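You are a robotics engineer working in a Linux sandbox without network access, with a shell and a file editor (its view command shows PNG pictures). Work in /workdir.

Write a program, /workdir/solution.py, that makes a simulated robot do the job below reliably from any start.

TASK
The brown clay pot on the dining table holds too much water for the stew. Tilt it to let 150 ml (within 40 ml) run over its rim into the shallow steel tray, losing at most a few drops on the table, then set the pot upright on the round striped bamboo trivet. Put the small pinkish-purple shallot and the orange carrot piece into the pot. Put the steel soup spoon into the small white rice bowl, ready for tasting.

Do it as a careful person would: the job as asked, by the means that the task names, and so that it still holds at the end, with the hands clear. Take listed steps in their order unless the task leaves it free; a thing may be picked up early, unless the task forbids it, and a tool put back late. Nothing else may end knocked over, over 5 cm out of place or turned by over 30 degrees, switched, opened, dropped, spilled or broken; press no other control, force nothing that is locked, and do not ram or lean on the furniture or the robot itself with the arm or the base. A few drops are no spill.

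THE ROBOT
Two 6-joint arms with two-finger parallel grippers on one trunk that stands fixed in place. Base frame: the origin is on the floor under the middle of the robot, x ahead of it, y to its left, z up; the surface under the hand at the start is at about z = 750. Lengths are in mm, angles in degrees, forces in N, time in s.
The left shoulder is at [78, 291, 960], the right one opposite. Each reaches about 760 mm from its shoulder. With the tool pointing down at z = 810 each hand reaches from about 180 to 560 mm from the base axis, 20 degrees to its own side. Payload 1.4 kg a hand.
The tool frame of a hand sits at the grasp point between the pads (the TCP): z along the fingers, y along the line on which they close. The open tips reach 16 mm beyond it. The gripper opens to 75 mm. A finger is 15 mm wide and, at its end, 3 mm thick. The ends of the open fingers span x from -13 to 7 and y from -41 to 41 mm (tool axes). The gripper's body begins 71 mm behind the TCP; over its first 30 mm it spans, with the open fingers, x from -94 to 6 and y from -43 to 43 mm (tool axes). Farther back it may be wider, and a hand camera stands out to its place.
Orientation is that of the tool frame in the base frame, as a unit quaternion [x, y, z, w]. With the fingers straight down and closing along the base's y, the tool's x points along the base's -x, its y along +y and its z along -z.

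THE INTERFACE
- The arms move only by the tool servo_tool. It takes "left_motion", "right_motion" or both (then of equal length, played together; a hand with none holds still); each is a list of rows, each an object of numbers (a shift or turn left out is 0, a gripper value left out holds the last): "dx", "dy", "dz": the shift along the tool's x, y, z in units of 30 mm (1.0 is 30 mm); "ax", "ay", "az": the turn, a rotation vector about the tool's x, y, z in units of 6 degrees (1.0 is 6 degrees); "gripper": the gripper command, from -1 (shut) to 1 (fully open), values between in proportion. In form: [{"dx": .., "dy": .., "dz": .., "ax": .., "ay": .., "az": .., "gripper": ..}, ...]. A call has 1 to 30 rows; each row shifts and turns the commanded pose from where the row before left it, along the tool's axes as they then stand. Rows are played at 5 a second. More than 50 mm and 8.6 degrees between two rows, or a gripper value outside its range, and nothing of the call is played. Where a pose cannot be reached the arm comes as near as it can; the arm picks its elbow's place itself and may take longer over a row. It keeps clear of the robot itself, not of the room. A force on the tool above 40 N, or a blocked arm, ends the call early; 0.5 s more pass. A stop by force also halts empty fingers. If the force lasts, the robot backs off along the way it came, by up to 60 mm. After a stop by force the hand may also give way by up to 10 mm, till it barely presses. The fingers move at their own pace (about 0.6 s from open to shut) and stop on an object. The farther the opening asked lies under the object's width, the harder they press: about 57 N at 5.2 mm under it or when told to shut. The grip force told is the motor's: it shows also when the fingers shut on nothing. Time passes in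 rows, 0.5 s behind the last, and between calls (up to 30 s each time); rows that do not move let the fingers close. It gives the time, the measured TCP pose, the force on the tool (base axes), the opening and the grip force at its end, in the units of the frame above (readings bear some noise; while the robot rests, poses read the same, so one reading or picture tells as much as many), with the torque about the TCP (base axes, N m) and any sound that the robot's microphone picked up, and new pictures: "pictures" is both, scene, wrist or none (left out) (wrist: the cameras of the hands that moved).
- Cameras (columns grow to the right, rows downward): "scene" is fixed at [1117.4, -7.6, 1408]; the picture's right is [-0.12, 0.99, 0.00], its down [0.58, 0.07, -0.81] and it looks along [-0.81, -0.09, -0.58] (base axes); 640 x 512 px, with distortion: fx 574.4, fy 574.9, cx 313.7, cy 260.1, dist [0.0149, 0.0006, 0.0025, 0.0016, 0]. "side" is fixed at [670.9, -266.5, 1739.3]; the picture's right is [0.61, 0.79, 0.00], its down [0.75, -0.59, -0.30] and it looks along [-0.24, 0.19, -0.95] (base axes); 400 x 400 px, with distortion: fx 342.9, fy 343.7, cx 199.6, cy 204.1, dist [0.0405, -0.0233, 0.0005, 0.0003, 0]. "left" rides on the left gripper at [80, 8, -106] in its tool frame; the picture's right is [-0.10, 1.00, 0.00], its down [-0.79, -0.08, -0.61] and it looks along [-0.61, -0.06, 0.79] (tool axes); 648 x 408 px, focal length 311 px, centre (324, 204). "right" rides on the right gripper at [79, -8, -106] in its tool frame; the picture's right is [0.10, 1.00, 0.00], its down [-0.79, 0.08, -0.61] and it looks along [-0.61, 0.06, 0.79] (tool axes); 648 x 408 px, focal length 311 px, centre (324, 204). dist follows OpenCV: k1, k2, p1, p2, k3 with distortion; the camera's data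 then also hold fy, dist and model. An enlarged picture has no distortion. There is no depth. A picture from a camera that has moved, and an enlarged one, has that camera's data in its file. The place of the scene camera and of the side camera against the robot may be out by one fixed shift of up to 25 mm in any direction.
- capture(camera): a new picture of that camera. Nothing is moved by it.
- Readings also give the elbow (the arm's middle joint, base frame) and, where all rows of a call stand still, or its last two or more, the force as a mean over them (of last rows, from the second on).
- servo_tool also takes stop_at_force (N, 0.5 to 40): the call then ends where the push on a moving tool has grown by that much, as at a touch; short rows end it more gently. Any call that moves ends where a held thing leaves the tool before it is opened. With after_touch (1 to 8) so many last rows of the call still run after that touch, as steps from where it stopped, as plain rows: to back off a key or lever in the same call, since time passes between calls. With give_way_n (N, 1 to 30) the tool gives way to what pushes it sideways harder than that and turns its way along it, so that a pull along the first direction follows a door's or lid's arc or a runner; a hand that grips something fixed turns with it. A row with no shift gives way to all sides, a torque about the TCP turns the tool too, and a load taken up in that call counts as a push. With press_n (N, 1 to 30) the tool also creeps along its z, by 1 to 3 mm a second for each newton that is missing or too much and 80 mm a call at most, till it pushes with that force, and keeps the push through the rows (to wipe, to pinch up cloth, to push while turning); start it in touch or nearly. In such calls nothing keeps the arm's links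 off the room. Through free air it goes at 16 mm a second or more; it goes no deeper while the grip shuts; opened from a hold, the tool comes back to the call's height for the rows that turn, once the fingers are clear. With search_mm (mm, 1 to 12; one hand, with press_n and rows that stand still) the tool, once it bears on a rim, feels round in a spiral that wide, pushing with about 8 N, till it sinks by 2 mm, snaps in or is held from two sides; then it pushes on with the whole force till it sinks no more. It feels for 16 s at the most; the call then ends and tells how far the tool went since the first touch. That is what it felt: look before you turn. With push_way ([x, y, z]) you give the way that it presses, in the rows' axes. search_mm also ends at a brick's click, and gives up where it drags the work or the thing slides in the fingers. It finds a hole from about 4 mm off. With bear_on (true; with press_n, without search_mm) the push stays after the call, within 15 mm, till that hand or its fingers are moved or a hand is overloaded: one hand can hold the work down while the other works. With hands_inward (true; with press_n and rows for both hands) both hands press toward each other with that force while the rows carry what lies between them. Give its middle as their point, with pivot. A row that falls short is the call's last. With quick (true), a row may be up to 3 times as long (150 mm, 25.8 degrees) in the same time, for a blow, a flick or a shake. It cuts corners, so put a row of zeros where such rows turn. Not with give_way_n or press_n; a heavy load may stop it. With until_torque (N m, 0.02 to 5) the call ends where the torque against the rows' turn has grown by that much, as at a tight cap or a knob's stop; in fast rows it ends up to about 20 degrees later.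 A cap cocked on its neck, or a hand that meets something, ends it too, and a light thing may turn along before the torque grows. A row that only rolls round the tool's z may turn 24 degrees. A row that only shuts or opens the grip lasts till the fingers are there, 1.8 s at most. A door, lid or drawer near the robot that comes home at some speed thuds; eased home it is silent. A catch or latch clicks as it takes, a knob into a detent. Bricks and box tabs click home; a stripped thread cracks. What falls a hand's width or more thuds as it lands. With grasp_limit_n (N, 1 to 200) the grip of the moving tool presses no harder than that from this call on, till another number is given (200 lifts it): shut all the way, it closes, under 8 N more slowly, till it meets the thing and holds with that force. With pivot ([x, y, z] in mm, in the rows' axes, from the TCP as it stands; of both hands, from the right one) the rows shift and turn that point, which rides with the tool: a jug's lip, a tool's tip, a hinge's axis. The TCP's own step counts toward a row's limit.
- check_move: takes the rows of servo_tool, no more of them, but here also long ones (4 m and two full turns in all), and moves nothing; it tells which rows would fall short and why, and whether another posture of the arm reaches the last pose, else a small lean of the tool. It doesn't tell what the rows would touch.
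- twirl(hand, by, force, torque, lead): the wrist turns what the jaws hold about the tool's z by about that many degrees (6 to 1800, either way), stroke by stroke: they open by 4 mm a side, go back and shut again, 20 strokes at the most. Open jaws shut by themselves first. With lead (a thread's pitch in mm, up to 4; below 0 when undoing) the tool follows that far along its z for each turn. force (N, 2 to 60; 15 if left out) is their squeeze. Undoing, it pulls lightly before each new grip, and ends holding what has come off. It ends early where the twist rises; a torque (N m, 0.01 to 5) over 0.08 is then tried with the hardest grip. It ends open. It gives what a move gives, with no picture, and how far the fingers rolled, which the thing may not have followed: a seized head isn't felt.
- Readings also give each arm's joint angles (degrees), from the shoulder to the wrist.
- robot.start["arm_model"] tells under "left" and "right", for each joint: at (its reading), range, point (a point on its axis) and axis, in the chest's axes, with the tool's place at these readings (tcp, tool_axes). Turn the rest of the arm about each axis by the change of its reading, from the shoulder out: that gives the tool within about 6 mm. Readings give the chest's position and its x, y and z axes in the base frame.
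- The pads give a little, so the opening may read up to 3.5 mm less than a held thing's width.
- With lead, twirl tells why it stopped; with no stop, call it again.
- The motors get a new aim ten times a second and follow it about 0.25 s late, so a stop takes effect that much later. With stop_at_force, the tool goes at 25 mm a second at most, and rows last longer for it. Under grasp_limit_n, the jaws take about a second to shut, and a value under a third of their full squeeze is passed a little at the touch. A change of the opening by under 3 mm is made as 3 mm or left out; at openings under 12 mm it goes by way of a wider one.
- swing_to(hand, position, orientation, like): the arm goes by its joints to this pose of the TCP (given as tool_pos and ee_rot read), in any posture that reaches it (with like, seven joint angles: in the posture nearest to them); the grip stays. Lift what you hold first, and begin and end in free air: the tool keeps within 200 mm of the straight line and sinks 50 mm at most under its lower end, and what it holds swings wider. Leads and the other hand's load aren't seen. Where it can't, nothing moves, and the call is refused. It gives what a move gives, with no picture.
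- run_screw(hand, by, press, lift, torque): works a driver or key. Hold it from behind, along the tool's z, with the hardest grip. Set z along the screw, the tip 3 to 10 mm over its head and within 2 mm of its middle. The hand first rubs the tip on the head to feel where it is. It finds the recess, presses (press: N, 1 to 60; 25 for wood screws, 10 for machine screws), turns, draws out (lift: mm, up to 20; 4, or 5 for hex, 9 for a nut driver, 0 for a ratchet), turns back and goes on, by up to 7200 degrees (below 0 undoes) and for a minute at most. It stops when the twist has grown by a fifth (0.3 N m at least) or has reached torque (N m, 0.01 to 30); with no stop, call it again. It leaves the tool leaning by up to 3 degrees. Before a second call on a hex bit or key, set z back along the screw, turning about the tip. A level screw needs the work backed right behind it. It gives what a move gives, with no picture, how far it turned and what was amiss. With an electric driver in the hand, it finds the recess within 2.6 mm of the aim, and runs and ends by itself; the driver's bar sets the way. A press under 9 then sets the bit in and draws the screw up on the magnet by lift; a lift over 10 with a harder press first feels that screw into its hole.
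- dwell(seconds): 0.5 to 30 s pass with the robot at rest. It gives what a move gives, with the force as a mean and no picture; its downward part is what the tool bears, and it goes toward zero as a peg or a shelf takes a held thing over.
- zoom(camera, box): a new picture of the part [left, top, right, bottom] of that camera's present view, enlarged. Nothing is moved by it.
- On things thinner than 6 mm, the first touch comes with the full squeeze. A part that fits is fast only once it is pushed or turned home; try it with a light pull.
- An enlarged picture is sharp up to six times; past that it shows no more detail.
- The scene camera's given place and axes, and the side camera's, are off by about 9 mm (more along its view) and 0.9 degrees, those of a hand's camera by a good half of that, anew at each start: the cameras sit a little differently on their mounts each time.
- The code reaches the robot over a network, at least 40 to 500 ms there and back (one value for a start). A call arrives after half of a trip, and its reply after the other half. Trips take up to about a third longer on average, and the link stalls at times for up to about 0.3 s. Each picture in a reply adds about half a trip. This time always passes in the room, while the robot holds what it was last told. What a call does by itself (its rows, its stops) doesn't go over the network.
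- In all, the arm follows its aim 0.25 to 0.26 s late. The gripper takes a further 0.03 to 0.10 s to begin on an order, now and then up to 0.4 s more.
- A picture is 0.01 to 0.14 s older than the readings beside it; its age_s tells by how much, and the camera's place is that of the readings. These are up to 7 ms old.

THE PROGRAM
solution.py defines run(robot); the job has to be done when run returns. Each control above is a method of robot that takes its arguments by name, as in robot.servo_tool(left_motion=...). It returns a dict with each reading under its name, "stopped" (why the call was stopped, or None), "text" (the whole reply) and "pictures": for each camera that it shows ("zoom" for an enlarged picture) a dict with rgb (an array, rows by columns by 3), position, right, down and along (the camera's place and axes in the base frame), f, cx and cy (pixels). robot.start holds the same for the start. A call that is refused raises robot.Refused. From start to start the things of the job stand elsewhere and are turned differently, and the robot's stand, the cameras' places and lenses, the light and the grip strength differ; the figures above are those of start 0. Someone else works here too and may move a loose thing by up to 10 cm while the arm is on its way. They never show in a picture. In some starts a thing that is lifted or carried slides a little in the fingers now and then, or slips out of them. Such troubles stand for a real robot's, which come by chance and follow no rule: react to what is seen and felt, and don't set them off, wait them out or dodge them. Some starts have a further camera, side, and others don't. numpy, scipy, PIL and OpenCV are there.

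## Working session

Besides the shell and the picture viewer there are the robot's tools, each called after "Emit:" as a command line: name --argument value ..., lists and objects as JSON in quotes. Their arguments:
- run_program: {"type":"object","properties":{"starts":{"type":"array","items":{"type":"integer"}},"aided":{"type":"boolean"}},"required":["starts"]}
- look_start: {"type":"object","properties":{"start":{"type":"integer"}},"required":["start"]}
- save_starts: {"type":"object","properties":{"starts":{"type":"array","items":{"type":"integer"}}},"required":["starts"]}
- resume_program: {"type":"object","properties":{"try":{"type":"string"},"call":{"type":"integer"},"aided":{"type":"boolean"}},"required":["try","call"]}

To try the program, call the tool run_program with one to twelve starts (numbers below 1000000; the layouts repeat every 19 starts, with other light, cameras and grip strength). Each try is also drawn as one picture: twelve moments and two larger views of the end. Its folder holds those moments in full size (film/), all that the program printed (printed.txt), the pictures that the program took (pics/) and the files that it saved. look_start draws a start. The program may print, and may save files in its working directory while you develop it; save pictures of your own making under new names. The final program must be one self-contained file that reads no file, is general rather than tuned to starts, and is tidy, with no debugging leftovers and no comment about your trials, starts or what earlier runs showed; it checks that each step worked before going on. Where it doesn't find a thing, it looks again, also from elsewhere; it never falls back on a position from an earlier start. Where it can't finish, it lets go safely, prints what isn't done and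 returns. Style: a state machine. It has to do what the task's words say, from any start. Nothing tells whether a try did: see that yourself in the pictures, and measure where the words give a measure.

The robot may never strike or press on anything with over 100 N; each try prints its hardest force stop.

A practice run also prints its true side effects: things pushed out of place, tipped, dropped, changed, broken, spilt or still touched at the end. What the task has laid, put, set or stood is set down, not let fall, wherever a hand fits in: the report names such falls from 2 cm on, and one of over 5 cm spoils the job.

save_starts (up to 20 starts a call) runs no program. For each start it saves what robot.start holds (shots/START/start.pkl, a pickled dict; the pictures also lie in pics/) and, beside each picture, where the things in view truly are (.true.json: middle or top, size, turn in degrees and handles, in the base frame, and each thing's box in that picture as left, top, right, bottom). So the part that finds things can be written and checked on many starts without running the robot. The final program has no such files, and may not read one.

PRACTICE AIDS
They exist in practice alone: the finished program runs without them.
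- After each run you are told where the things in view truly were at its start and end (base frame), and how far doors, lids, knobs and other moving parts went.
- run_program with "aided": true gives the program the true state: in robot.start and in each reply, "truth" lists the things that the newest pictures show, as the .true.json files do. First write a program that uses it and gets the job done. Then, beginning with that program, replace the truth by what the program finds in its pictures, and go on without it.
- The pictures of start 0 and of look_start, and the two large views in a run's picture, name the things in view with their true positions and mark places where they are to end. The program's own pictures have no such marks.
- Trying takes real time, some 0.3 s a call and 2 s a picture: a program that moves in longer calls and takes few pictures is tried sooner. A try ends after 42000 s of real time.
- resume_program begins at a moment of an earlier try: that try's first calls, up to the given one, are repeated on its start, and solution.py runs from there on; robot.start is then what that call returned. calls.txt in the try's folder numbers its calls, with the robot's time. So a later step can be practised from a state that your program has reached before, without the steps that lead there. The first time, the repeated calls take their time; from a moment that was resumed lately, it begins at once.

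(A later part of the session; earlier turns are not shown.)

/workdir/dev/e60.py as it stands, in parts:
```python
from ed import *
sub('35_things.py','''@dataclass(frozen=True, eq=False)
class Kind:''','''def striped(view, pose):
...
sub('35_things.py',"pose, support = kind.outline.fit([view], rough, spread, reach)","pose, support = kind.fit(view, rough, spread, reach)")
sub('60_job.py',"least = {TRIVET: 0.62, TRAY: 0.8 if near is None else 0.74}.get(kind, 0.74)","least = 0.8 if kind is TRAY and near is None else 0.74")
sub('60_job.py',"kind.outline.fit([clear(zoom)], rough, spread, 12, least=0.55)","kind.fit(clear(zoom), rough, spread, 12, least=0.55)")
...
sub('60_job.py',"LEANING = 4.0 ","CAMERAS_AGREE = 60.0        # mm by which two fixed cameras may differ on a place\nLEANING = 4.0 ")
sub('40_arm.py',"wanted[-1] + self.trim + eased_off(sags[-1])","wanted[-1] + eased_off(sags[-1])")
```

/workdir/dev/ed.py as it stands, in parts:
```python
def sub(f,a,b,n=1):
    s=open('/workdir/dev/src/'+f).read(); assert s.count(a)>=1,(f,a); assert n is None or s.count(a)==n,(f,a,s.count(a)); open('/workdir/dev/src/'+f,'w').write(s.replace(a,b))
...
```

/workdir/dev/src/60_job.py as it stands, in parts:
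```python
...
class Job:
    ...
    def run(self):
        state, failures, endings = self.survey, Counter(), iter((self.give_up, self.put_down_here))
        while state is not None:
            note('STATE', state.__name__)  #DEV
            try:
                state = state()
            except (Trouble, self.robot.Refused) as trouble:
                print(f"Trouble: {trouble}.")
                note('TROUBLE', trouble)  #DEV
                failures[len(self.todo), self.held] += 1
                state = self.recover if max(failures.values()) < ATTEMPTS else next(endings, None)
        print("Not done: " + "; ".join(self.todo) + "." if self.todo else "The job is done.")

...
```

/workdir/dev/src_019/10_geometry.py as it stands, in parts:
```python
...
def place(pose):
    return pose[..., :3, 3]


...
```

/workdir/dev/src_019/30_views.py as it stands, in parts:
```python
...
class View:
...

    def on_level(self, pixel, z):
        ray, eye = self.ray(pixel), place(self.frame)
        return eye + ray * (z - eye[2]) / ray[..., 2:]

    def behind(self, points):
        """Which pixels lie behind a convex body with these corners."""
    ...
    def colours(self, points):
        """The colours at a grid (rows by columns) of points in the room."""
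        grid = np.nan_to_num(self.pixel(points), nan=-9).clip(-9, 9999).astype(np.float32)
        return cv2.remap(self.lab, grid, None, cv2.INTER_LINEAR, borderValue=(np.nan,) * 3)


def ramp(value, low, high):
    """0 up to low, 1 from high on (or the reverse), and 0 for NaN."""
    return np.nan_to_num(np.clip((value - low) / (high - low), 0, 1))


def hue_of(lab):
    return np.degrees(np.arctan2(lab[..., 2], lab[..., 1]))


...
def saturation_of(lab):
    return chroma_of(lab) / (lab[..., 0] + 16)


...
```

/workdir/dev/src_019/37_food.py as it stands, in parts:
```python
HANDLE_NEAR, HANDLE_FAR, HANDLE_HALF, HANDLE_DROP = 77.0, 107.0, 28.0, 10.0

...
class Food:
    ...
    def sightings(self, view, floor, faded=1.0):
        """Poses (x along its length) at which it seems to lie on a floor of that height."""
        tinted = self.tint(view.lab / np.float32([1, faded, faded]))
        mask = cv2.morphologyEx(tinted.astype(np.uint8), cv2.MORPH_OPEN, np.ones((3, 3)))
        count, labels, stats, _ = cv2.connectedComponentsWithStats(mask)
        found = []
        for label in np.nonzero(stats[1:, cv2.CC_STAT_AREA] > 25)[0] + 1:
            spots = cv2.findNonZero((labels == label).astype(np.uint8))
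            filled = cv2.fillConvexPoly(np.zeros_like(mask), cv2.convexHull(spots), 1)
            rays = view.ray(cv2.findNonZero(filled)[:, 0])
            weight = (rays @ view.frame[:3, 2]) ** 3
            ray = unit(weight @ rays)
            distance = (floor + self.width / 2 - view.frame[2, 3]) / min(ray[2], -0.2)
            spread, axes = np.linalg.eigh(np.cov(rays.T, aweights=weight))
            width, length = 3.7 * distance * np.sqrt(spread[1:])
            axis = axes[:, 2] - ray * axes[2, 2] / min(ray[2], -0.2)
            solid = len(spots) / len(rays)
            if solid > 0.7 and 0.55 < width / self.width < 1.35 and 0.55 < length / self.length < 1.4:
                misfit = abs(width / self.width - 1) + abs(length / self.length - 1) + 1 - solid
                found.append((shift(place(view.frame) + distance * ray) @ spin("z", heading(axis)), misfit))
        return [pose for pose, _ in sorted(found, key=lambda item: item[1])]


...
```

View /workdir/view/a.png

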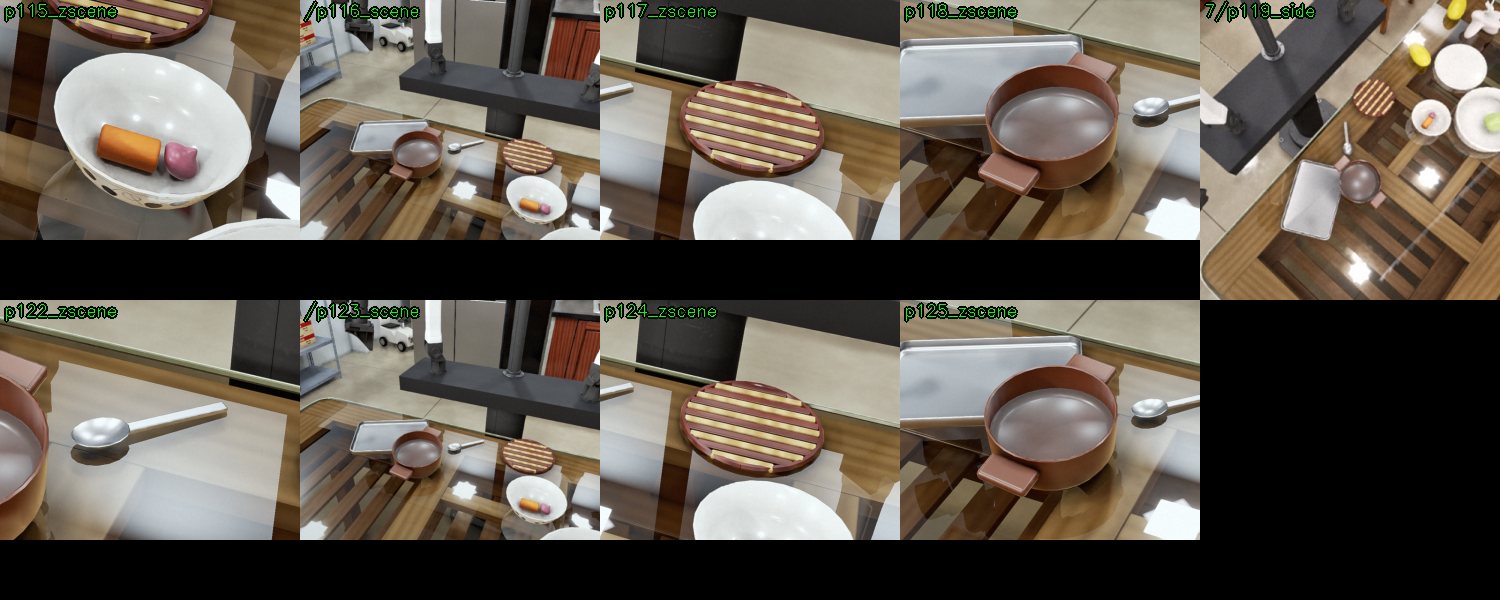

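```bash
cd /workdir/dev; cat build.py; cat src/10_geometry.py src/33_hand.py src/39_water.py
```

```text
import sys,glob,re
parts=[open(f).read().strip('\n') for f in sorted(glob.glob('/workdir/dev/src/*.py'))]
s='\n\n\n'.join(parts)+'\n'
if sys.argv[1]=='final':
    s=''.join(l for l in s.splitlines(True) if '#DEV' not in l)
else:
    s+=open('/workdir/dev/devhead.py').read()
    for f in sys.argv[2:]: s+='\n'+open('/workdir/dev/'+f).read()
compile(s,'solution.py','exec'); open('/workdir/solution.py','w').write(s); print(len(s.splitlines()),'lines')
import contextlib
import itertools
from collections import Counter
from dataclasses import dataclass
from typing import Callable

import cv2
import numpy as np
from scipy import ndimage, optimize
from scipy.spatial.transform import Rotation

# ----------------------------------------------------------------------------
# Geometry. Poses are 4 x 4 matrices; lengths are in mm and angles in degrees.
# ----------------------------------------------------------------------------

UP = np.array([0.0, 0.0, 1.0])


def unit(v):
    v = np.asarray(v, float)
    return v / np.maximum(np.linalg.norm(v, axis=-1, keepdims=True), 1e-9)


def wrap(angle, period=360):
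    return (angle + period / 2) % period - period / 2


def heading(v):
    return np.degrees(np.arctan2(v[..., 1], v[..., 0]))


def ring(angle, radius=1.0, z=0.0):
    a = np.radians(angle)
    return np.stack(np.broadcast_arrays(radius * np.cos(a), radius * np.sin(a), z), -1)


def turn(vector):
    """The pose that turns by a rotation vector (or by each of several)."""
    vector = np.asarray(vector, float)
    out = np.zeros(vector.shape[:-1] + (4, 4))
    matrices = Rotation.from_rotvec(vector.reshape(-1, 3), degrees=True).as_matrix()
    out[..., :3, :3] = matrices.reshape(vector.shape[:-1] + (3, 3))
    out[..., 3, 3] = 1
    return out


def spin(axis, angle):
    return turn(np.multiply.outer(angle, np.eye(3)["xyz".index(axis)]))


def shift(vector):
    vector = np.asarray(vector, float)
    out = np.tile(np.eye(4), vector.shape[:-1] + (1, 1))
    out[..., :3, 3] = vector
    return out


def place(pose):
    return pose[..., :3, 3]


def attitude(pose):
    return shift(-place(pose)) @ pose


def turn_of(pose):
    return Rotation.from_matrix(pose[:3, :3]).as_rotvec(degrees=True)


def inverse(pose):
    return np.linalg.inv(pose)


def carry(pose, points):
    return np.asarray(points, float) @ pose[:3, :3].T + pose[:3, 3]


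def spread_out(poses, body):
    """The points of a body (rows of x, y, z and radius) at each of several poses."""
    return np.einsum("...ij,pj->...pi", poses[..., :3, :3], body[:, :3]) + place(poses)[..., None, :]


def swing(a, b):
    """The shortest turn that takes direction a to direction b."""
    a, b = unit(a), unit(b)
    axis = np.cross(a, b)
    return turn(unit(axis) * np.degrees(np.arctan2(np.linalg.norm(axis), a @ b)))


def tilt_of(pose):
    return np.degrees(np.arccos(np.clip(pose[..., 2, 2], -1, 1)))


def yaw_of(pose):
    return heading(upright(pose)[:3, 0])


def upright(pose):
    return shift(place(pose)) @ swing(pose[:3, 2], UP) @ attitude(pose)


def raised(pose, height):
    return shift([0, 0, height]) @ pose


def blend(a, b, share):
    """Poses on the straight way from a to b."""
    share = np.asarray(share, float)[..., None]
    rotation = turn(share * turn_of(inverse(a) @ b))
    return shift(place(a) + share * (place(b) - place(a))) @ attitude(a) @ rotation


def apart(a, b):
    return np.linalg.norm(place(a) - place(b)), np.linalg.norm(turn_of(inverse(a) @ b))


def span(a, b):
    """The distance between two poses over the table."""
    return np.linalg.norm((place(a) - place(b))[:2])


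def slide(a, b):
    """The level shift that takes pose a to pose b."""
    return shift((place(b) - place(a)) * [1, 1, 0])


def eased(count):
    u = np.arange(1, count + 1) / count
    return u * u * (3 - 2 * u)




# ----------------------------------------------------------------------------
# The hand's own shape, in the tool frame. A finger's y counts from its pad.
# ----------------------------------------------------------------------------

FINGER_TIP = 16.0
FINGER_FRONT = np.array([[5.5, 2.9, 15.0], [5.5, 7.8, -12.6], [5.5, 24.2, -51.7]])
FINGER_BACK = np.array([[-7.0, 0.0, 14.5], [-47.6, 2.4, -30.3]])
FINGER_END = np.array([[4.5, 0.8, 15.7], [4.5, 2.2, 15.7]])
FINGER_HULL = np.array([[6, -0.5, 17], [6, 4, 17], [-8, -0.5, 16], [-8, 4, 16], [6, -0.5, -66], [6, 26, -50],
                        [6, 26, -66], [-49, 0, -29], [-75, 0, -66], [-75, 26, -66]])
PALM_HULL = np.array(list(itertools.product((-94, 8), (-52, 52), (-60, -80))))


def on_both_fingers(points, width):
    outer = np.asarray(points, float) + [0, width / 2, 0]
    return outer, outer * [1, -1, 1]


def finger_edge(profiles, step, _):
    inside, outside = slid(profiles, -0.5 / step), slid(profiles, 0.5 / step)
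    body = slid(profiles, -1.2 / step)
    dark = ramp(chroma_of(body), 12, 6) * ramp(body[..., 0], 50, 35)
    return contrast(inside, outside) * dark * ramp(outside[..., 0] - inside[..., 0], -8, 0)


def finger_outline(width):
    points, normals, along = [], [], []
    for (a, b), outward, count in ((FINGER_FRONT[:2], (0, 1, 0), 10), (FINGER_FRONT[1:], (0, 1, 0), 14),
                                   (FINGER_BACK, (0, -1, 0), 16), (FINGER_END, (0.6, 0, 0.8), 4)):
        way = np.tile(unit(b - a), (count, 1))
        points += on_both_fingers(a + np.linspace(0.1, 0.9, count)[:, None] * (b - a), width)
        normals += on_both_fingers(unit(outward - way * (way[0] @ outward)), 0)
        along += on_both_fingers(way, 0)
    return Outline(np.vstack(points), np.vstack(normals), finger_edge, np.vstack(along))


def mount_error(picture, hand, width):
    """How the camera sits off its given place, from where it sees the open fingers."""
    view = View(picture)
    view.frame = inverse(hand) @ view.frame
    fingers, support = finger_outline(width).fit([view], np.eye(4), [4, 4, 4, 0.4, 0.4, 0.4], 10)
    return inverse(fingers) if support > 0.6 else np.eye(4)
# ----------------------------------------------------------------------------
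# The water, in the pot's frame.
# ----------------------------------------------------------------------------

POT_INSIDE, POT_FLOOR, POT_CORNER = 71.3, -56.0, 9.0
POT_OUTSIDE, POT_FOOT = 74.5, 10.0
ROW_TIME = 0.2
WEIR_FLOW = 2.0             # ml a second at one degree beyond the brim


def pot_columns(size=3.0):
    """The inside of the pot as upright columns: the foot of each, and the ml in 1 mm of one."""
    grid = patch(*[np.arange(-72 + size / 2, 72, size)] * 2)
    out = np.hypot(grid[:, 0], grid[:, 1])
    into_corner = np.clip(out - POT_INSIDE + POT_CORNER, 0, POT_CORNER)
    grid[:, 2] = POT_FLOOR + POT_CORNER - np.sqrt(POT_CORNER ** 2 - into_corner ** 2)
    feet = grid[out < POT_INSIDE]
    return feet, np.pi * POT_INSIDE ** 2 / len(feet) / 1000


COLUMNS, COLUMN_ML = pot_columns()


def depths(level, up):
    """The depth in each column under a surface that meets the pot's axis at that level."""
    return np.maximum(level - COLUMNS[:, :2] @ up[:2] / up[2] - COLUMNS[:, 2], 0)


def volume_under(level, up=UP):
    return depths(level, up).sum() * COLUMN_ML


def level_for(volume, up=UP):
    return optimize.brentq(lambda level: volume_under(level, up) - volume, -200, 200, xtol=0.01)


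def water_middle(volume, up):
    depth = depths(level_for(volume, up), up)
    return depth @ (COLUMNS + np.outer(depth / 2, UP)) / depth.sum()


TILTS = np.arange(-5.0, 75.0)
BRIMS = np.array([volume_under(-POT_INSIDE * slope, np.array([-slope, 0, 1])) for slope in np.tan(np.radians(TILTS))])


def brim_tilt(volume):
    """The tilt at which that many ml stand up to the lip."""
    return np.interp(-volume, -BRIMS, TILTS)


def volumes_left(volume, tilts):
    """The ml that remain after each row of tilts. The lip is a weir that widens as the water rises."""
    left = []
    for tilt in tilts:
        for _ in range(4):
            volume -= WEIR_FLOW * max(tilt - brim_tilt(volume), 0) ** 2 * ROW_TIME / 4
        left.append(volume)
    return np.array(left)


def pour_tilts(start, volume, keep):
    """Rows of tilts for one pour that leaves keep ml. It is brisk, since a slow dribble sprays."""
    def tilts(peak):
        return np.r_[start + (peak - start) * eased(10), np.full(3, peak), peak + (start - peak) * eased(8)]

    return tilts(optimize.brentq(lambda peak: volumes_left(volume, tilts(peak))[-1] - keep, start, 70, xtol=0.02))


def waterline(view, pot):
    """Points where the deep red of the far wall turns grey under water."""
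    eye = carry(inverse(pot), place(view.frame))
    around, heights = np.arange(0, 360, 2.0), np.arange(-1.0, POT_FLOOR + 3, -0.25)
    facing = unit(eye * [1, 1, 0] - ring(around, POT_INSIDE))
    around = around[(facing * ring(around)).sum(-1) < -0.35]
    wall = view.colours(carry(pot, ring(around[:, None], POT_INSIDE, heights)))
    rich = saturation_of(wall)
    above = slid(ndimage.minimum_filter1d(np.nan_to_num(rich, nan=0), 5, axis=1), -6)
    below = slid(ndimage.maximum_filter1d(np.nan_to_num(rich, nan=1), 9, axis=1), 8)
    evidence = ramp(above - below, 0.04, 0.3) * ramp(below, 0.42, 0.28)
    points = []
    for angle, colours, row in zip(around, wall, evidence):
        peak = int(np.argmax(ndimage.uniform_filter1d(row, 5)))
        first = max(peak - 8, 0)
        change = np.linalg.norm(np.diff(colours[first:peak + 9], axis=0), axis=-1) ** 4
        if row[peak] > 0.3 and change.sum() > 0:
            edge = first + 0.5 + np.average(np.arange(len(change)), weights=change)
            points.append(ring(angle, POT_INSIDE, heights[0] - 0.25 * edge))
    return np.reshape(points, (-1, 3))


def water_seen(view, pot, up=UP):
    """The ml in the pot by the waterline in a picture; None if it is unclear."""
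    levels = waterline(view, pot) @ up / up[2]
    if len(levels) < 15:
        return None
    middle = levels[np.argmax((np.abs(levels - levels[:, None]) < 1.5).sum(1))]
    agreeing = levels[np.abs(levels - middle) < 2.5]
    return volume_under(np.median(agreeing), up) if len(agreeing) > max(12, len(levels) / 2) else None


def surface_seen(view, pot, volume, up):
    """Which way is up in the pot, by the waterline of a known volume; None if it is unclear."""
    points = waterline(view, pot)
    if len(points) < 25:
        return None

    def misfit(slope):
        normal = unit(np.r_[slope, 1])
        return points @ normal / normal[2] - level_for(volume, normal)

    slope = up[:2] / up[2]
    for scale in (2.0, 0.5):
        slope = optimize.least_squares(misfit, slope, bounds=(-1.5, 1.5), loss="cauchy", f_scale=scale).x
    return unit(np.r_[slope, 1]) if np.mean(np.abs(misfit(slope)) < 0.8) > 0.7 else None
```

```bash
cd /workdir/dev; cat src/50_plans.py
```

```text
# ----------------------------------------------------------------------------
# Choosing grips and ways. Each plan rates many candidates and takes the best.
# ----------------------------------------------------------------------------

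YAWS, LEANS = np.arange(0, 360, 10.0), (-16, -8, 0, 8, 15, 22, 30)
STAND_OFF, STAND_OVER = 85.0, 72.0      # how far behind and over a grip the hand stops to look
FULL_POT, POURED_POT = 9.5, 8.0         # N, roughly
CARRY_HEIGHT = 33.0         # of the pot's foot over the table
TRAY_FLOOR, POUR_GAP = TABLE + 2.0, 4.0
RIM_GRIP_DEPTH, RIM_OPENING = 17.0, 34.0
PINCHED_RADIUS = 70.0       # from the pads to the middle of the pot whose wall they pinch

# Bodies are rows of x, y, z and radius.
HAND_BODY = np.array([[80, 0, -106, 30], [45, 0, -125, 25], [-10, 35, -75, 18], [-10, -35, -75, 18],
                      [-78, 35, -75, 18], [-78, -35, -75, 18], [-44, 0, -170, 45]], float)
POT_BODY = np.c_[np.vstack([ring(AROUND, POT_OUTSIDE - POT_FOOT, POT_FOOT - POT_HEIGHT),
                            ring(AROUND, POT_OUTSIDE - POT_FOOT, -POT_FOOT),
                            patch((-98, 98), (-20, 0, 20)) - 14 * UP]), np.full(2 * len(AROUND) + 6, POT_FOOT)]
BOWL_INSIDE = np.array([[0, -50], [32, -50], [42, -44], [52, -33], [61, -18], [70, 0], [74, 0]], float)


def finger_body(width):
    line = np.linspace(0, 1, 4)[:, None]
    edges = [a + line * (b - a) for a, b in (FINGER_FRONT[:2], FINGER_FRONT[1:], FINGER_BACK)]
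    points = np.vstack(on_both_fingers(np.vstack(edges), width))
    return np.c_[points, np.ones(len(points))]


def without(things, *kinds):
    return {kind: pose for kind, pose in things.items() if kind not in kinds}


def beside(kind, local):
    """How far points, in a thing's frame, are from its footprint."""
    def box(half):
        return np.linalg.norm(np.maximum(np.abs(local[..., :2]) - half, 0), axis=-1)

    out = np.hypot(local[..., 0], local[..., 1])
    if kind is POT:
        return np.minimum(out - POT_OUTSIDE, np.maximum(box((HANDLE_FAR, HANDLE_HALF)), local[..., 2] + HANDLE_DROP))
    return box(TRAY_HALF[:2]) if kind is TRAY else box((68, 18)) if kind is SPOON else out - kind.radius


def clearance(poses, body, things):
    """How far a body stays from the robot's shelf and from things, taken as solid."""
    points = spread_out(poses, body)
    gaps = [off_shelf(points)]
    for kind, pose in things.items():
        local = carry(inverse(pose), points)
        gaps.append(np.hypot(np.maximum(beside(kind, local), 0), np.maximum(local[..., 2], 0)))
    return (np.min(gaps, 0) - body[:, 3]).min(-1)


def room_in_bowl(poses, body, bowl):
    local = carry(inverse(bowl), spread_out(poses, body))
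    out = np.hypot(local[..., 0], local[..., 1])
    over = 0.7 * (local[..., 2] - np.interp(out, *BOWL_INSIDE.T))
    return (np.maximum(over, out - BOWL_INSIDE[-1, 0]) - body[:, 3]).min(-1)


def merit(margin, ample):
    """Near 0 for an ample margin, -1 for none, and far lower for a negative one."""
    share = np.asarray(margin) / ample
    return -np.maximum(1 - share, 0) ** 2 - 10.0 * (share < 0) + 0.02 * np.minimum(share, 2)


FEASIBLE = -5.0


def backed(grip):
    """Where the hand stands off to look: behind a grip, and well over it."""
    rise = np.maximum(STAND_OVER + STAND_OFF * grip[..., 2, 2], 0)
    return shift(np.multiply.outer(rise, UP)) @ grip @ shift([0, 0, -STAND_OFF])


def reach_merit(arm, grips, rise=0.0):
    """How freely the arm reaches grips, the poses behind them, and those that many mm over them."""
    return merit(np.min([arm.leeway(poses) for poses in (grips, backed(grips), raised(grips, rise))], 0) - 2, 14)


def strain_merit(arm, pots, grip, weight):
    """Low where the pot's weight drags the hand so far off its command that the arm would count as blocked."""
    joints = arm.readings_for(pots @ grip)
    led = joints - sag(arm.side, joints, weight, carry(inverse(grip), -0.6 * POT_HEIGHT * UP))
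    gap = np.linalg.norm(place(tool_at(arm.side, led)) - place(tool_at(arm.side, joints)), axis=-1)
    return -(np.maximum(gap - EASY_GAP, 0) / 20) ** 2


def rim_grip(hand, lean):
    """The tool's pose in the pot's frame when it pinches the rim at +x."""
    leaning = pointing_down(90.0 * hand, lean)
    crossings = []
    for edge in (FINGER_FRONT[:2], FINGER_BACK):
        a, b = edge * [1, 0, 1]
        low, high = a @ leaning[2, :3], b @ leaning[2, :3]
        crossings.append(a + (b - a) * (RIM_GRIP_DEPTH - low) / (high - low))
    return shift([POT_RIM - 0.7, 0, 0]) @ leaning @ shift(-np.mean(crossings, 0))


def pouring(tray, direction, lip, tilt):
    """The pot's pose when it tilts toward a direction, with its foot just over the tray's floor."""
    gap = np.maximum(POUR_GAP, CARRY_HEIGHT - 2 - 95 * np.tan(np.radians(tilt)))
    over = shift([*tray[:2, 3], TRAY_FLOOR + POT_FOOT]) @ spin("z", direction)
    corner = np.array([POT_OUTSIDE - POT_FOOT, 0, POT_FOOT - POT_HEIGHT])
    return over @ shift(np.multiply.outer(gap, UP) - [12, 0, 0]) @ spin("y", tilt) @ shift(-corner) @ spin("z", -lip)


def pour_merits(arm, grip, lip, things):
    """How well each direction suits. Spray flies sideways, so the tray's length should lie across it."""
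    tray, others = things[TRAY], without(things, TRAY)
    pots = np.array([pouring(tray, YAWS, lip, tilt) for tilt in (0.0, 15.0, 28.0, 42.0)])
    hands, along = pots @ grip, np.cos(np.radians(YAWS - yaw_of(tray))) ** 2
    return (merit(arm.leeway(hands).min(0) - 4, 16) + merit(clearance(hands, HAND_BODY, things).min(0), 25)
            + merit(clearance(pots, POT_BODY, others).min(0), 15) + strain_merit(arm, pots[:3], grip, FULL_POT).min(0)
            - 0.8 * along)


def standing(spot, base):
    return shift([spot[0], spot[1], base + POT_HEIGHT]) @ spin("z", YAWS)


def on_trivet(trivet):
    """The pot's poses on the trivet: on its middle, unless that lies too near the robot's shelf."""
    ahead = np.clip(SHELF_FRONT + POT_OUTSIDE + 7 - trivet[0, 3], 0, 20)
    return standing(place(trivet) + [ahead, 0, 0], TABLE + TRIVET_HEIGHT)


def stand_merits(arm, pots, grip, things):
    """How well the pot can be set down in each of these poses, and the hand be drawn back."""
    hands = pots @ grip
    free = np.min([arm.leeway(pose) for pose in (hands, raised(hands, CARRY_HEIGHT), backed(hands))], 0)
    room = np.minimum(clearance(pots, POT_BODY, things), clearance(raised(pots, CARRY_HEIGHT), POT_BODY, things))
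    return (merit(free - 5, 12) + merit(room + 3, 25) + merit(clearance(hands, HAND_BODY, things), 20)
            + strain_merit(arm, pots, grip, POURED_POT))


def plan_pot_grip(arms, things, to_pour):
    """The arm, the rim grip in the pot's frame and the lip that suit what is still to do."""
    pot, others, plans = things[POT], without(things, POT), []
    trivet, lifted = on_trivet(things[TRIVET]), raised(pot, CARRY_HEIGHT)
    for arm, hand, lean in itertools.product(arms, (-1, 1), (20.0, 25.0, 30.0, 35.0)):
        pinch = rim_grip(hand, lean)
        pour = pour_merits(arm, pinch, 180.0, others).max() if to_pour else 0.0
        if pour < FEASIBLE:
            continue
        for angle in np.r_[60:121:15, 240:301:15]:
            grip = spin("z", angle) @ pinch
            take = (reach_merit(arm, pot @ grip) + merit(clearance(pot @ grip, HAND_BODY, others), 20)
                    + max(merit(arm.leeway(lifted @ grip) - 2, 14), -2.0)
                    + strain_merit(arm, lifted, grip, FULL_POT if to_pour else POURED_POT))
            if take > FEASIBLE:
                stand = max(stand_merits(arm, trivet, grip, without(others, TRIVET)).max(), -1.5)
                wish = -0.015 * (lean - 20) - 0.005 * abs(wrap(angle - 90, 180))
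                plans.append((take + pour + stand + wish, arm, grip, angle + 180.0))
    if not plans:
        raise Trouble("no hand can reach the pot and do the pouring")
    note('pot plan', max(p[0] for p in plans))  #DEV
    return max(plans, key=lambda plan: plan[0])[1:]


def plan_carry(arm, start, goal, grip, things):
    """The legs of a level way for the pot, bowed and turned as reach and the other things demand."""
    side = np.cross(UP, unit(place(goal) - place(start)))
    turned = wrap(yaw_of(goal) - yaw_of(start))

    def way(share, bow, angle):
        rise = np.minimum(4 * share, 1) if goal[2, 3] > start[2, 3] else share
        straight = place(start) + np.c_[share, share, rise] * (place(goal) - place(start))
        leaning = turn(np.outer(1 - share, turn_of(inverse(upright(start)) @ start)))
        return (shift(straight + np.outer(4 * share * (1 - share), bow * side))
                @ spin("z", yaw_of(start) + share * angle) @ leaning)

    def worth(choice):
        pots = way(np.linspace(0, 1, 21), *choice)
        hands = pots @ grip
        jump = np.abs(np.diff(arm.readings_for(hands), axis=0)).max()
        return (merit(arm.leeway(hands).min() - 2, 10) + merit(clearance(pots[2:-2], POT_BODY, things).min(), 25)
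                + merit(clearance(hands, HAND_BODY, things).min(), 20) + merit(90 - jump, 60)
                - 0.002 * abs(choice[0]) - 0.001 * abs(choice[1]))

    best = max(itertools.product(np.arange(-120, 121, 20), (turned, turned - np.copysign(360, turned))), key=worth)
    note('carry', best, worth(best))  #DEV
    if worth(best) < FEASIBLE:
        raise Trouble("there is no free way for the pot")
    count = steps_for(way(np.linspace(0, 1, 9), *best), 36.0, 7.5)
    legs = count // (CALL_ROWS - 4) + 1
    return [way((leg + eased(count // legs + 3)) / legs, *best) for leg in range(legs)]


def free_spots(near):
    """Places on the middle of the table, with a merit for lying near a place known to be free."""
    spots = np.vstack([near * [1, 1, 0], patch(np.arange(330, 531, 40), np.arange(-80, 81, 40))])
    return spots, -0.001 * np.linalg.norm((spots - near)[:, :2], axis=1)


def plan_pot_rest(arm, taker, grip, things, near):
    """Where to stand the pot on the table so that the taker can pick it up."""
    plans = []
    for spot, wish in zip(*free_spots(near)):
        pots = standing(spot, TABLE)
        grips = [spin("z", angle) @ rim_grip(hand, 25.0) for angle in (90, 270) for hand in (-1, 1)]
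        merits = (stand_merits(arm, pots, grip, things) + wish
                  + np.max([reach_merit(taker, pots @ other) for other in grips], 0))
        plans.append((merits.max(), pots[np.argmax(merits)]))
    worth, pose = max(plans, key=lambda plan: plan[0])
    if worth < FEASIBLE:
        raise Trouble("there is no free place for the pot")
    return pose


def downward(point, pad, yaws=YAWS, leans=LEANS, sways=(0,)):
    """Hand poses, for each yaw, lean and sway, that put a point of the hand on a point in the room."""
    yaws, leans, sways = np.transpose(list(itertools.product(yaws, leans, sways)))
    return shift(point) @ pointing_down(yaws, leans, sways) @ shift(-np.asarray(pad, float)), leans, sways


def plan_vantage(arm, spot, distance, things):
    """The merit, the arm and the pose for a steep look at a spot."""
    poses, leans, _ = downward(spot, (15 - distance / 6, 0, distance))
    merits = (merit(arm.leeway(poses) - 2, 14) + merit(clearance(poses, HAND_BODY, things), 20)
              - 0.01 * np.abs(leans + 6) - 0.002 * arm.effort(poses))
    return merits.max(), arm, poses[np.argmax(merits)]


def food_opening(food):
    return food.width + 19.0


FOOD_PAD = (-3, 0, 9)       # where the middle of a piece of food lies between the pads


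def plan_food_grip(arm, food, items, things):
    """The best grip on a piece of food across its length, and its merit."""
    item, fingers = items[food], finger_body(food_opening(food))
    turns = YAWS if food.length < 1.3 * food.width else np.array([-10, 0, 10, 170, 180, 190])
    grips, leans, sways = downward(place(item), FOOD_PAD, yaw_of(item) + turns, sways=(-10, -5, 0, 5, 10))
    way_in = np.min([room_in_bowl(grips @ shift([0, 0, -back]), fingers, things[BOWL]) for back in (20, 35, 50)], 0)
    merits = (reach_merit(arm, grips) + merit(clearance(grips, HAND_BODY, things), 20)
              + merit(way_in - 1, 14) + merit(room_in_bowl(grips, fingers, things[BOWL]) + 10, 14)
              + merit(clearance(grips, fingers, without(things, BOWL)) + 8, 14)
              - 0.003 * np.abs(leans - 8) - 0.008 * np.abs(sways) - 0.001 * arm.effort(backed(grips)))
    if len(turns) < len(YAWS):
        merits -= 0.02 * np.abs(wrap(heading(grips[:, :2, 1]) + 90 - yaw_of(item), 180))
    for other, pose in without(items, food).items():
        local = carry(inverse(pose), spread_out(grips, fingers))
        local[..., 0] = np.maximum(np.abs(local[..., 0]) - (other.length - other.width) / 2, 0)
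        merits += merit(np.linalg.norm(local, axis=-1).min(-1) - other.width / 2 + 6, 20)
    return grips[np.argmax(merits)], merits.max()


def plan_food_drop(arm, food, items, things):
    """The grip's pose just over the pot's floor, away from the food that lies there, and its merit."""
    pot = things[POT]
    away = sum((place(pot) - place(pose) for pose in without(items, food).values() if span(pose, pot) < POT_RIM),
               0.01 * (place(things[BOWL]) - place(pot)))
    point = place(pot) + ring(heading(away), 22.0, POT_FLOOR + food.width / 2 + 8)
    grips, leans, sways = downward(point, FOOD_PAD, sways=(-12, 0, 12))
    local = carry(inverse(pot), spread_out(grips, finger_body(food_opening(food))))
    room = np.maximum(POT_INSIDE - np.hypot(local[..., 0], local[..., 1]), local[..., 2]).min(-1)
    merits = (reach_merit(arm, grips, 50) + merit(clearance(grips, HAND_BODY, things), 20) + merit(room, 18)
              - 0.004 * np.abs(leans - 8) - 0.008 * np.abs(sways) - 0.002 * arm.effort(backed(grips)))
    return grips[np.argmax(merits)], merits.max()


SPOON_OPENING = 34.0
SPOON_WAIST = np.array([-6.0, 0.0, -5.0])
SPOON_GRIPS = downward(SPOON_WAIST, (-2, 0, 10.5), (0, 180), sways=(-8, 0, 8))[0]
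SKEW_ANGLES = np.array([0.0, -11.0, 11.0, -22.0, 22.0])     # closing fingers turn the spoon by that much
SKEWS = shift(SPOON_WAIST) @ spin("z", SKEW_ANGLES) @ shift(-SPOON_WAIST)


def spoon_take_merits(arm, spoons, grip, things):
    hands = spoons @ grip
    return (reach_merit(arm, hands) + merit(clearance(hands, HAND_BODY, things), 20)
            + merit(clearance(hands, finger_body(SPOON_OPENING), without(things, POT)) + 6, 12)
            - 0.006 * abs(np.degrees(np.arcsin(grip[2, 0])) + 10) - 2 * abs(grip[2, 1]))


SCOOP_DOWN = shift([8, 0, BOWL_INSIDE[0, 1] + 8]) @ spin("y", 29.0) @ shift([-44, 0, SPOON.height])
HANDLE_DOWN = shift([-22, 0, BOWL_INSIDE[0, 1] + 1]) @ spin("y", -29.0) @ shift([67, 0, 7])


def spoon_in_bowl(bowl, yaws, lie=SCOOP_DOWN):
    """The spoon's poses with one end on the bowl's floor and the other on the rim."""
    return shift(place(bowl)) @ spin("z", yaws) @ lie


def plan_spoon_lay(arm, grip, things):
    """The best pose in the bowl for the held spoon, and its merit."""
    spoons = spoon_in_bowl(things[BOWL], YAWS)
    hands = spoons @ grip
    overlook = np.degrees(np.arcsin(unit(place(backed(hands) @ arm.eye) - place(things[BOWL]))[:, 2]))
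    merits = (reach_merit(arm, hands, 50) + merit(clearance(hands, HAND_BODY, things), 20)
              + merit(room_in_bowl(hands, finger_body(SPOON_OPENING), things[BOWL]), 10)
              + merit(overlook - 18, 12) - 0.002 * arm.effort(backed(hands)))
    return spoons[np.argmax(merits)], merits.max()


def plan_spoon_grip(arms, things):
    """The arm, the skew and the grip, in the spoon's frame; best is one that also reaches the bowl."""
    others, plans = without(things, SPOON), []
    for arm, grip in itertools.product(arms, SPOON_GRIPS):
        takes = spoon_take_merits(arm, things[SPOON] @ SKEWS, grip, others) - (SKEW_ANGLES / 20) ** 2
        if takes.max() > FEASIBLE:
            lay = max(plan_spoon_lay(arm, grip, others)[1], -1.4)
            plans.append((takes.max() + lay, arm, SKEWS[np.argmax(takes)], grip))
    if not plans:
        raise Trouble("no hand can reach the spoon")
    return max(plans, key=lambda plan: plan[0])[1:]


def plan_spoon_rest(arm, taker, grip, things, near):
    """Where to lay the spoon on the table so that the taker can pick it up."""
    body, plans = np.array([[-55, 0, -5, 14], [0, 0, -5, 14], [44, 0, -5, 24]], float), []
    for spot, wish in zip(*free_spots(near)):
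        spoons = shift(spot + UP * (TABLE + SPOON.height)) @ spin("z", YAWS)
        merits = (spoon_take_merits(arm, spoons, grip, things) + merit(clearance(spoons, body, things), 40) + wish
                  + np.max([spoon_take_merits(taker, spoons, other, things) for other in SPOON_GRIPS[1::3]], 0))
        plans.append((merits.max(), spoons[np.argmax(merits)]))
    worth, pose = max(plans, key=lambda plan: plan[0])
    if worth < FEASIBLE:
        raise Trouble("there is no free place for the spoon")
    return pose
```

```bash
cd /workdir/dev; python3 build.py final; awk 'length>120{print FILENAME":"NR": "length": "$0}' ../solution.py; python3 - <<'EOF'
import ast,re,collections
s=open('/workdir/solution.py').read(); t=ast.parse(s)
names=collections.Counter(re.findall(r'[A-Za-z_]\w*',s))
defs=set()
for n in ast.walk(t):
    if isinstance(n,(ast.FunctionDef,ast.ClassDef)): defs.add(n.name)
    elif isinstance(n,ast.Name) and isinstance(n.ctx,ast.Store): defs.add(n.id)
    elif isinstance(n,ast.Attribute) and isinstance(n.ctx,ast.Store): defs.add(n.attr)
    elif isinstance(n,ast.alias): defs.add(n.asname or n.name)
print([d for d in defs if names[d]<2])
for f in ast.walk(t):
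    if isinstance(f,ast.FunctionDef):
        st={n.id for n in ast.walk(f) if isinstance(n,ast.Name) and isinstance(n.ctx,ast.Store)}|{a.arg for a in f.args.args}
        ld={n.id for n in ast.walk(f) if isinstance(n,ast.Name) and isinstance(n.ctx,ast.Load)}
        u=st-ld-{'_','self'}
        if u: print(f.name,u)
EOF
python3 -m pyflakes ../solution.py 2>&1 | head -3; grep -n "#" ../solution.py | grep -v -e "# ---" -e "^[0-9]*:# " | cut -c1-150 | head -60
```

```text
2083 lines
../solution.py:486: 121:     ending = np.nan_to_num(lighter / (lighter + 10)) * ramp(saturation_of(wall), 0.25, 0.45) * ramp(hue_of(wall), 64, 54)
['on_level', 'FINGER_TIP']
sightings {'count'}
python3.13: No module named pyflakes
141:STIFFNESS = np.array([80.0, 80.0, 80.0, 10.0, 10.0, 10.0]) * 1000    # N mm a radian
142:SHELF_FRONT, SHELF_MIDDLE, SHELF_HALF = 170.0, 830.0, 30.0           # the shelf that bears the arms
542:    height: float           # of its top over the table
543:    radius: float           # of the circle that holds it
545:    tint: Callable          # how well each place of a plan view has its colour
546:    tinted: np.ndarray      # points that show that colour
547:    period: float = 0.0     # the turn after which it looks the same; 0 if round
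548:    grain: float = 3.0      # mm a pixel in the plan view
549:    stripes: float = 0.0    # how much stripes on its top speak for it
570:SPOON_EDGES = Outline(SPOON.outline.points, SPOON.outline.normals, step_across)      # against the white bowl
696:WEIR_FLOW = 2.0             # ml a second at one degree beyond the brim
810:FRICTION = np.array([0.2, 0.65, 0.45, 0.3, 0.33, 0.35])      # degrees by which a joint trails
814:EASY_GAP = 62.0     # mm from the command at the end of a call; from about 80 on, the arm counts as blocked
1039:STAND_OFF, STAND_OVER = 85.0, 72.0      # how far behind and over a grip the hand stops to look
1040:FULL_POT, POURED_POT = 9.5, 8.0         # N, roughly
1041:CARRY_HEIGHT = 33.0         # of the pot's foot over the table
1044:PINCHED_RADIUS = 70.0       # from the pads to the middle of the pot whose wall they pinch
1260:FOOD_PAD = (-3, 0, 9)       # where the middle of a piece of food lies between the pads
1299:SKEW_ANGLES = np.array([0.0, -11.0, 11.0, -22.0, 22.0])     # closing fingers turn the spoon by that much
1362:POT_WEIGHT, WATER_WEIGHT = 4.6, 0.00981     # N, and N a ml
1364:WIDTHS = {POT: (SHUT, 14), SPOON: (4, 17), SHALLOT: (15, 38), CARROT: (15, 33)}      # of a good grip
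1366:NEARBY = (135, 135)         # how far from its last place a thing is looked for at first
1367:CAMERAS_AGREE = 60.0        # mm by which two fixed cameras may differ on a place
1368:LEANING = 4.0               # degrees beyond which the pot does not stand flat
1390:        self.things, self.items = {}, {}        # last known poses of the dishes and of the food
1391:        self.arm = self.arms[0]                 # the arm at work
1392:        self.held, self.hold = None, None       # what it holds, and its pose in the tool frame
1393:        self.full, self.poured = None, 0.0      # ml in the pot at first, and ml let out
1394:        self.first_marks, self.marks = {}, {}   # ml that each camera saw: at first, and before a pour
1395:        self.meant = 0.0                        # ml that the last pour should have let out
1396:        self.lip = self.direction = None        # of the pour: in the pot's frame and in the room
1397:        self.cleared = TABLE_MIDDLE             # the place from which the pot was taken
1398:        self.spoon_yaw = None                   # the way in which the spoon is laid into the bowl
1399:        self.passes = 0                         # how often the pot was set down on the way
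1428:    # Handling ----------------------------------------------------------------
1485:    # Looking -----------------------------------------------------------------
1625:    # The pot -----------------------------------------------------------------
1855:    # The food ----------------------------------------------------------------
1972:    # The spoon ---------------------------------------------------------------
2041:    # Endings -----------------------------------------------------------------
```

```bash
cd /workdir/dev; cat > e61.py <<'EOF'
from ed import *
sub('10_geometry.py','import contextlib\n','''"""Pours 150 ml from the clay pot into the tray, stands the pot on the trivet, puts the shallot
and the carrot piece into the pot, and lays the spoon into the rice bowl.

Things are found by fitting their outlines to the pictures: roughly from the room's cameras, then
closely from the hand's. The pot is pinched by its rim; the tilt for the pour follows from the
waterline, by which the pour is checked as well. The state machine is the class Job.
"""

import contextlib
''')
sub('35_things.py','''    ending = np.nan_to_num(lighter / (lighter + 10)) * ramp(saturation_of(wall), 0.25, 0.45) * ramp(hue_of(wall), 64, 54)
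''','''    red = ramp(saturation_of(wall), 0.25, 0.45) * ramp(hue_of(wall), 64, 54)
    ending = red * np.nan_to_num(lighter / (lighter + 10))
''')
sub('30_views.py','''    def on_level(self, pixel, z):
        ray, eye = self.ray(pixel), place(self.frame)
        return eye + ray * (z - eye[2]) / ray[..., 2:]

''','')
sub('33_hand.py','FINGER_TIP = 16.0\n','')
sub('37_food.py','count, labels, stats, _ =','_, labels, stats, _ =')
sub('60_job.py','except (Trouble, self.robot.Refused) as trouble:','except (Trouble, ValueError, self.robot.Refused) as trouble:')
sub('37_food.py','HANDLE_NEAR, HANDLE_FAR,','''# ----------------------------------------------------------------------------
# The pot's handles and the pieces of food, which are found by their colours.
# ----------------------------------------------------------------------------

HANDLE_NEAR, HANDLE_FAR,''')
sub('40_arm.py',"# mm from the command at the end of a call; from about 80 on, the arm counts as blocked","# mm from the command at the end of a call; well beyond that, the arm counts as blocked")
EOF
python3 e61.py; cp -r src src_020; python3 build.py dev
```

```text
2152 lines
```

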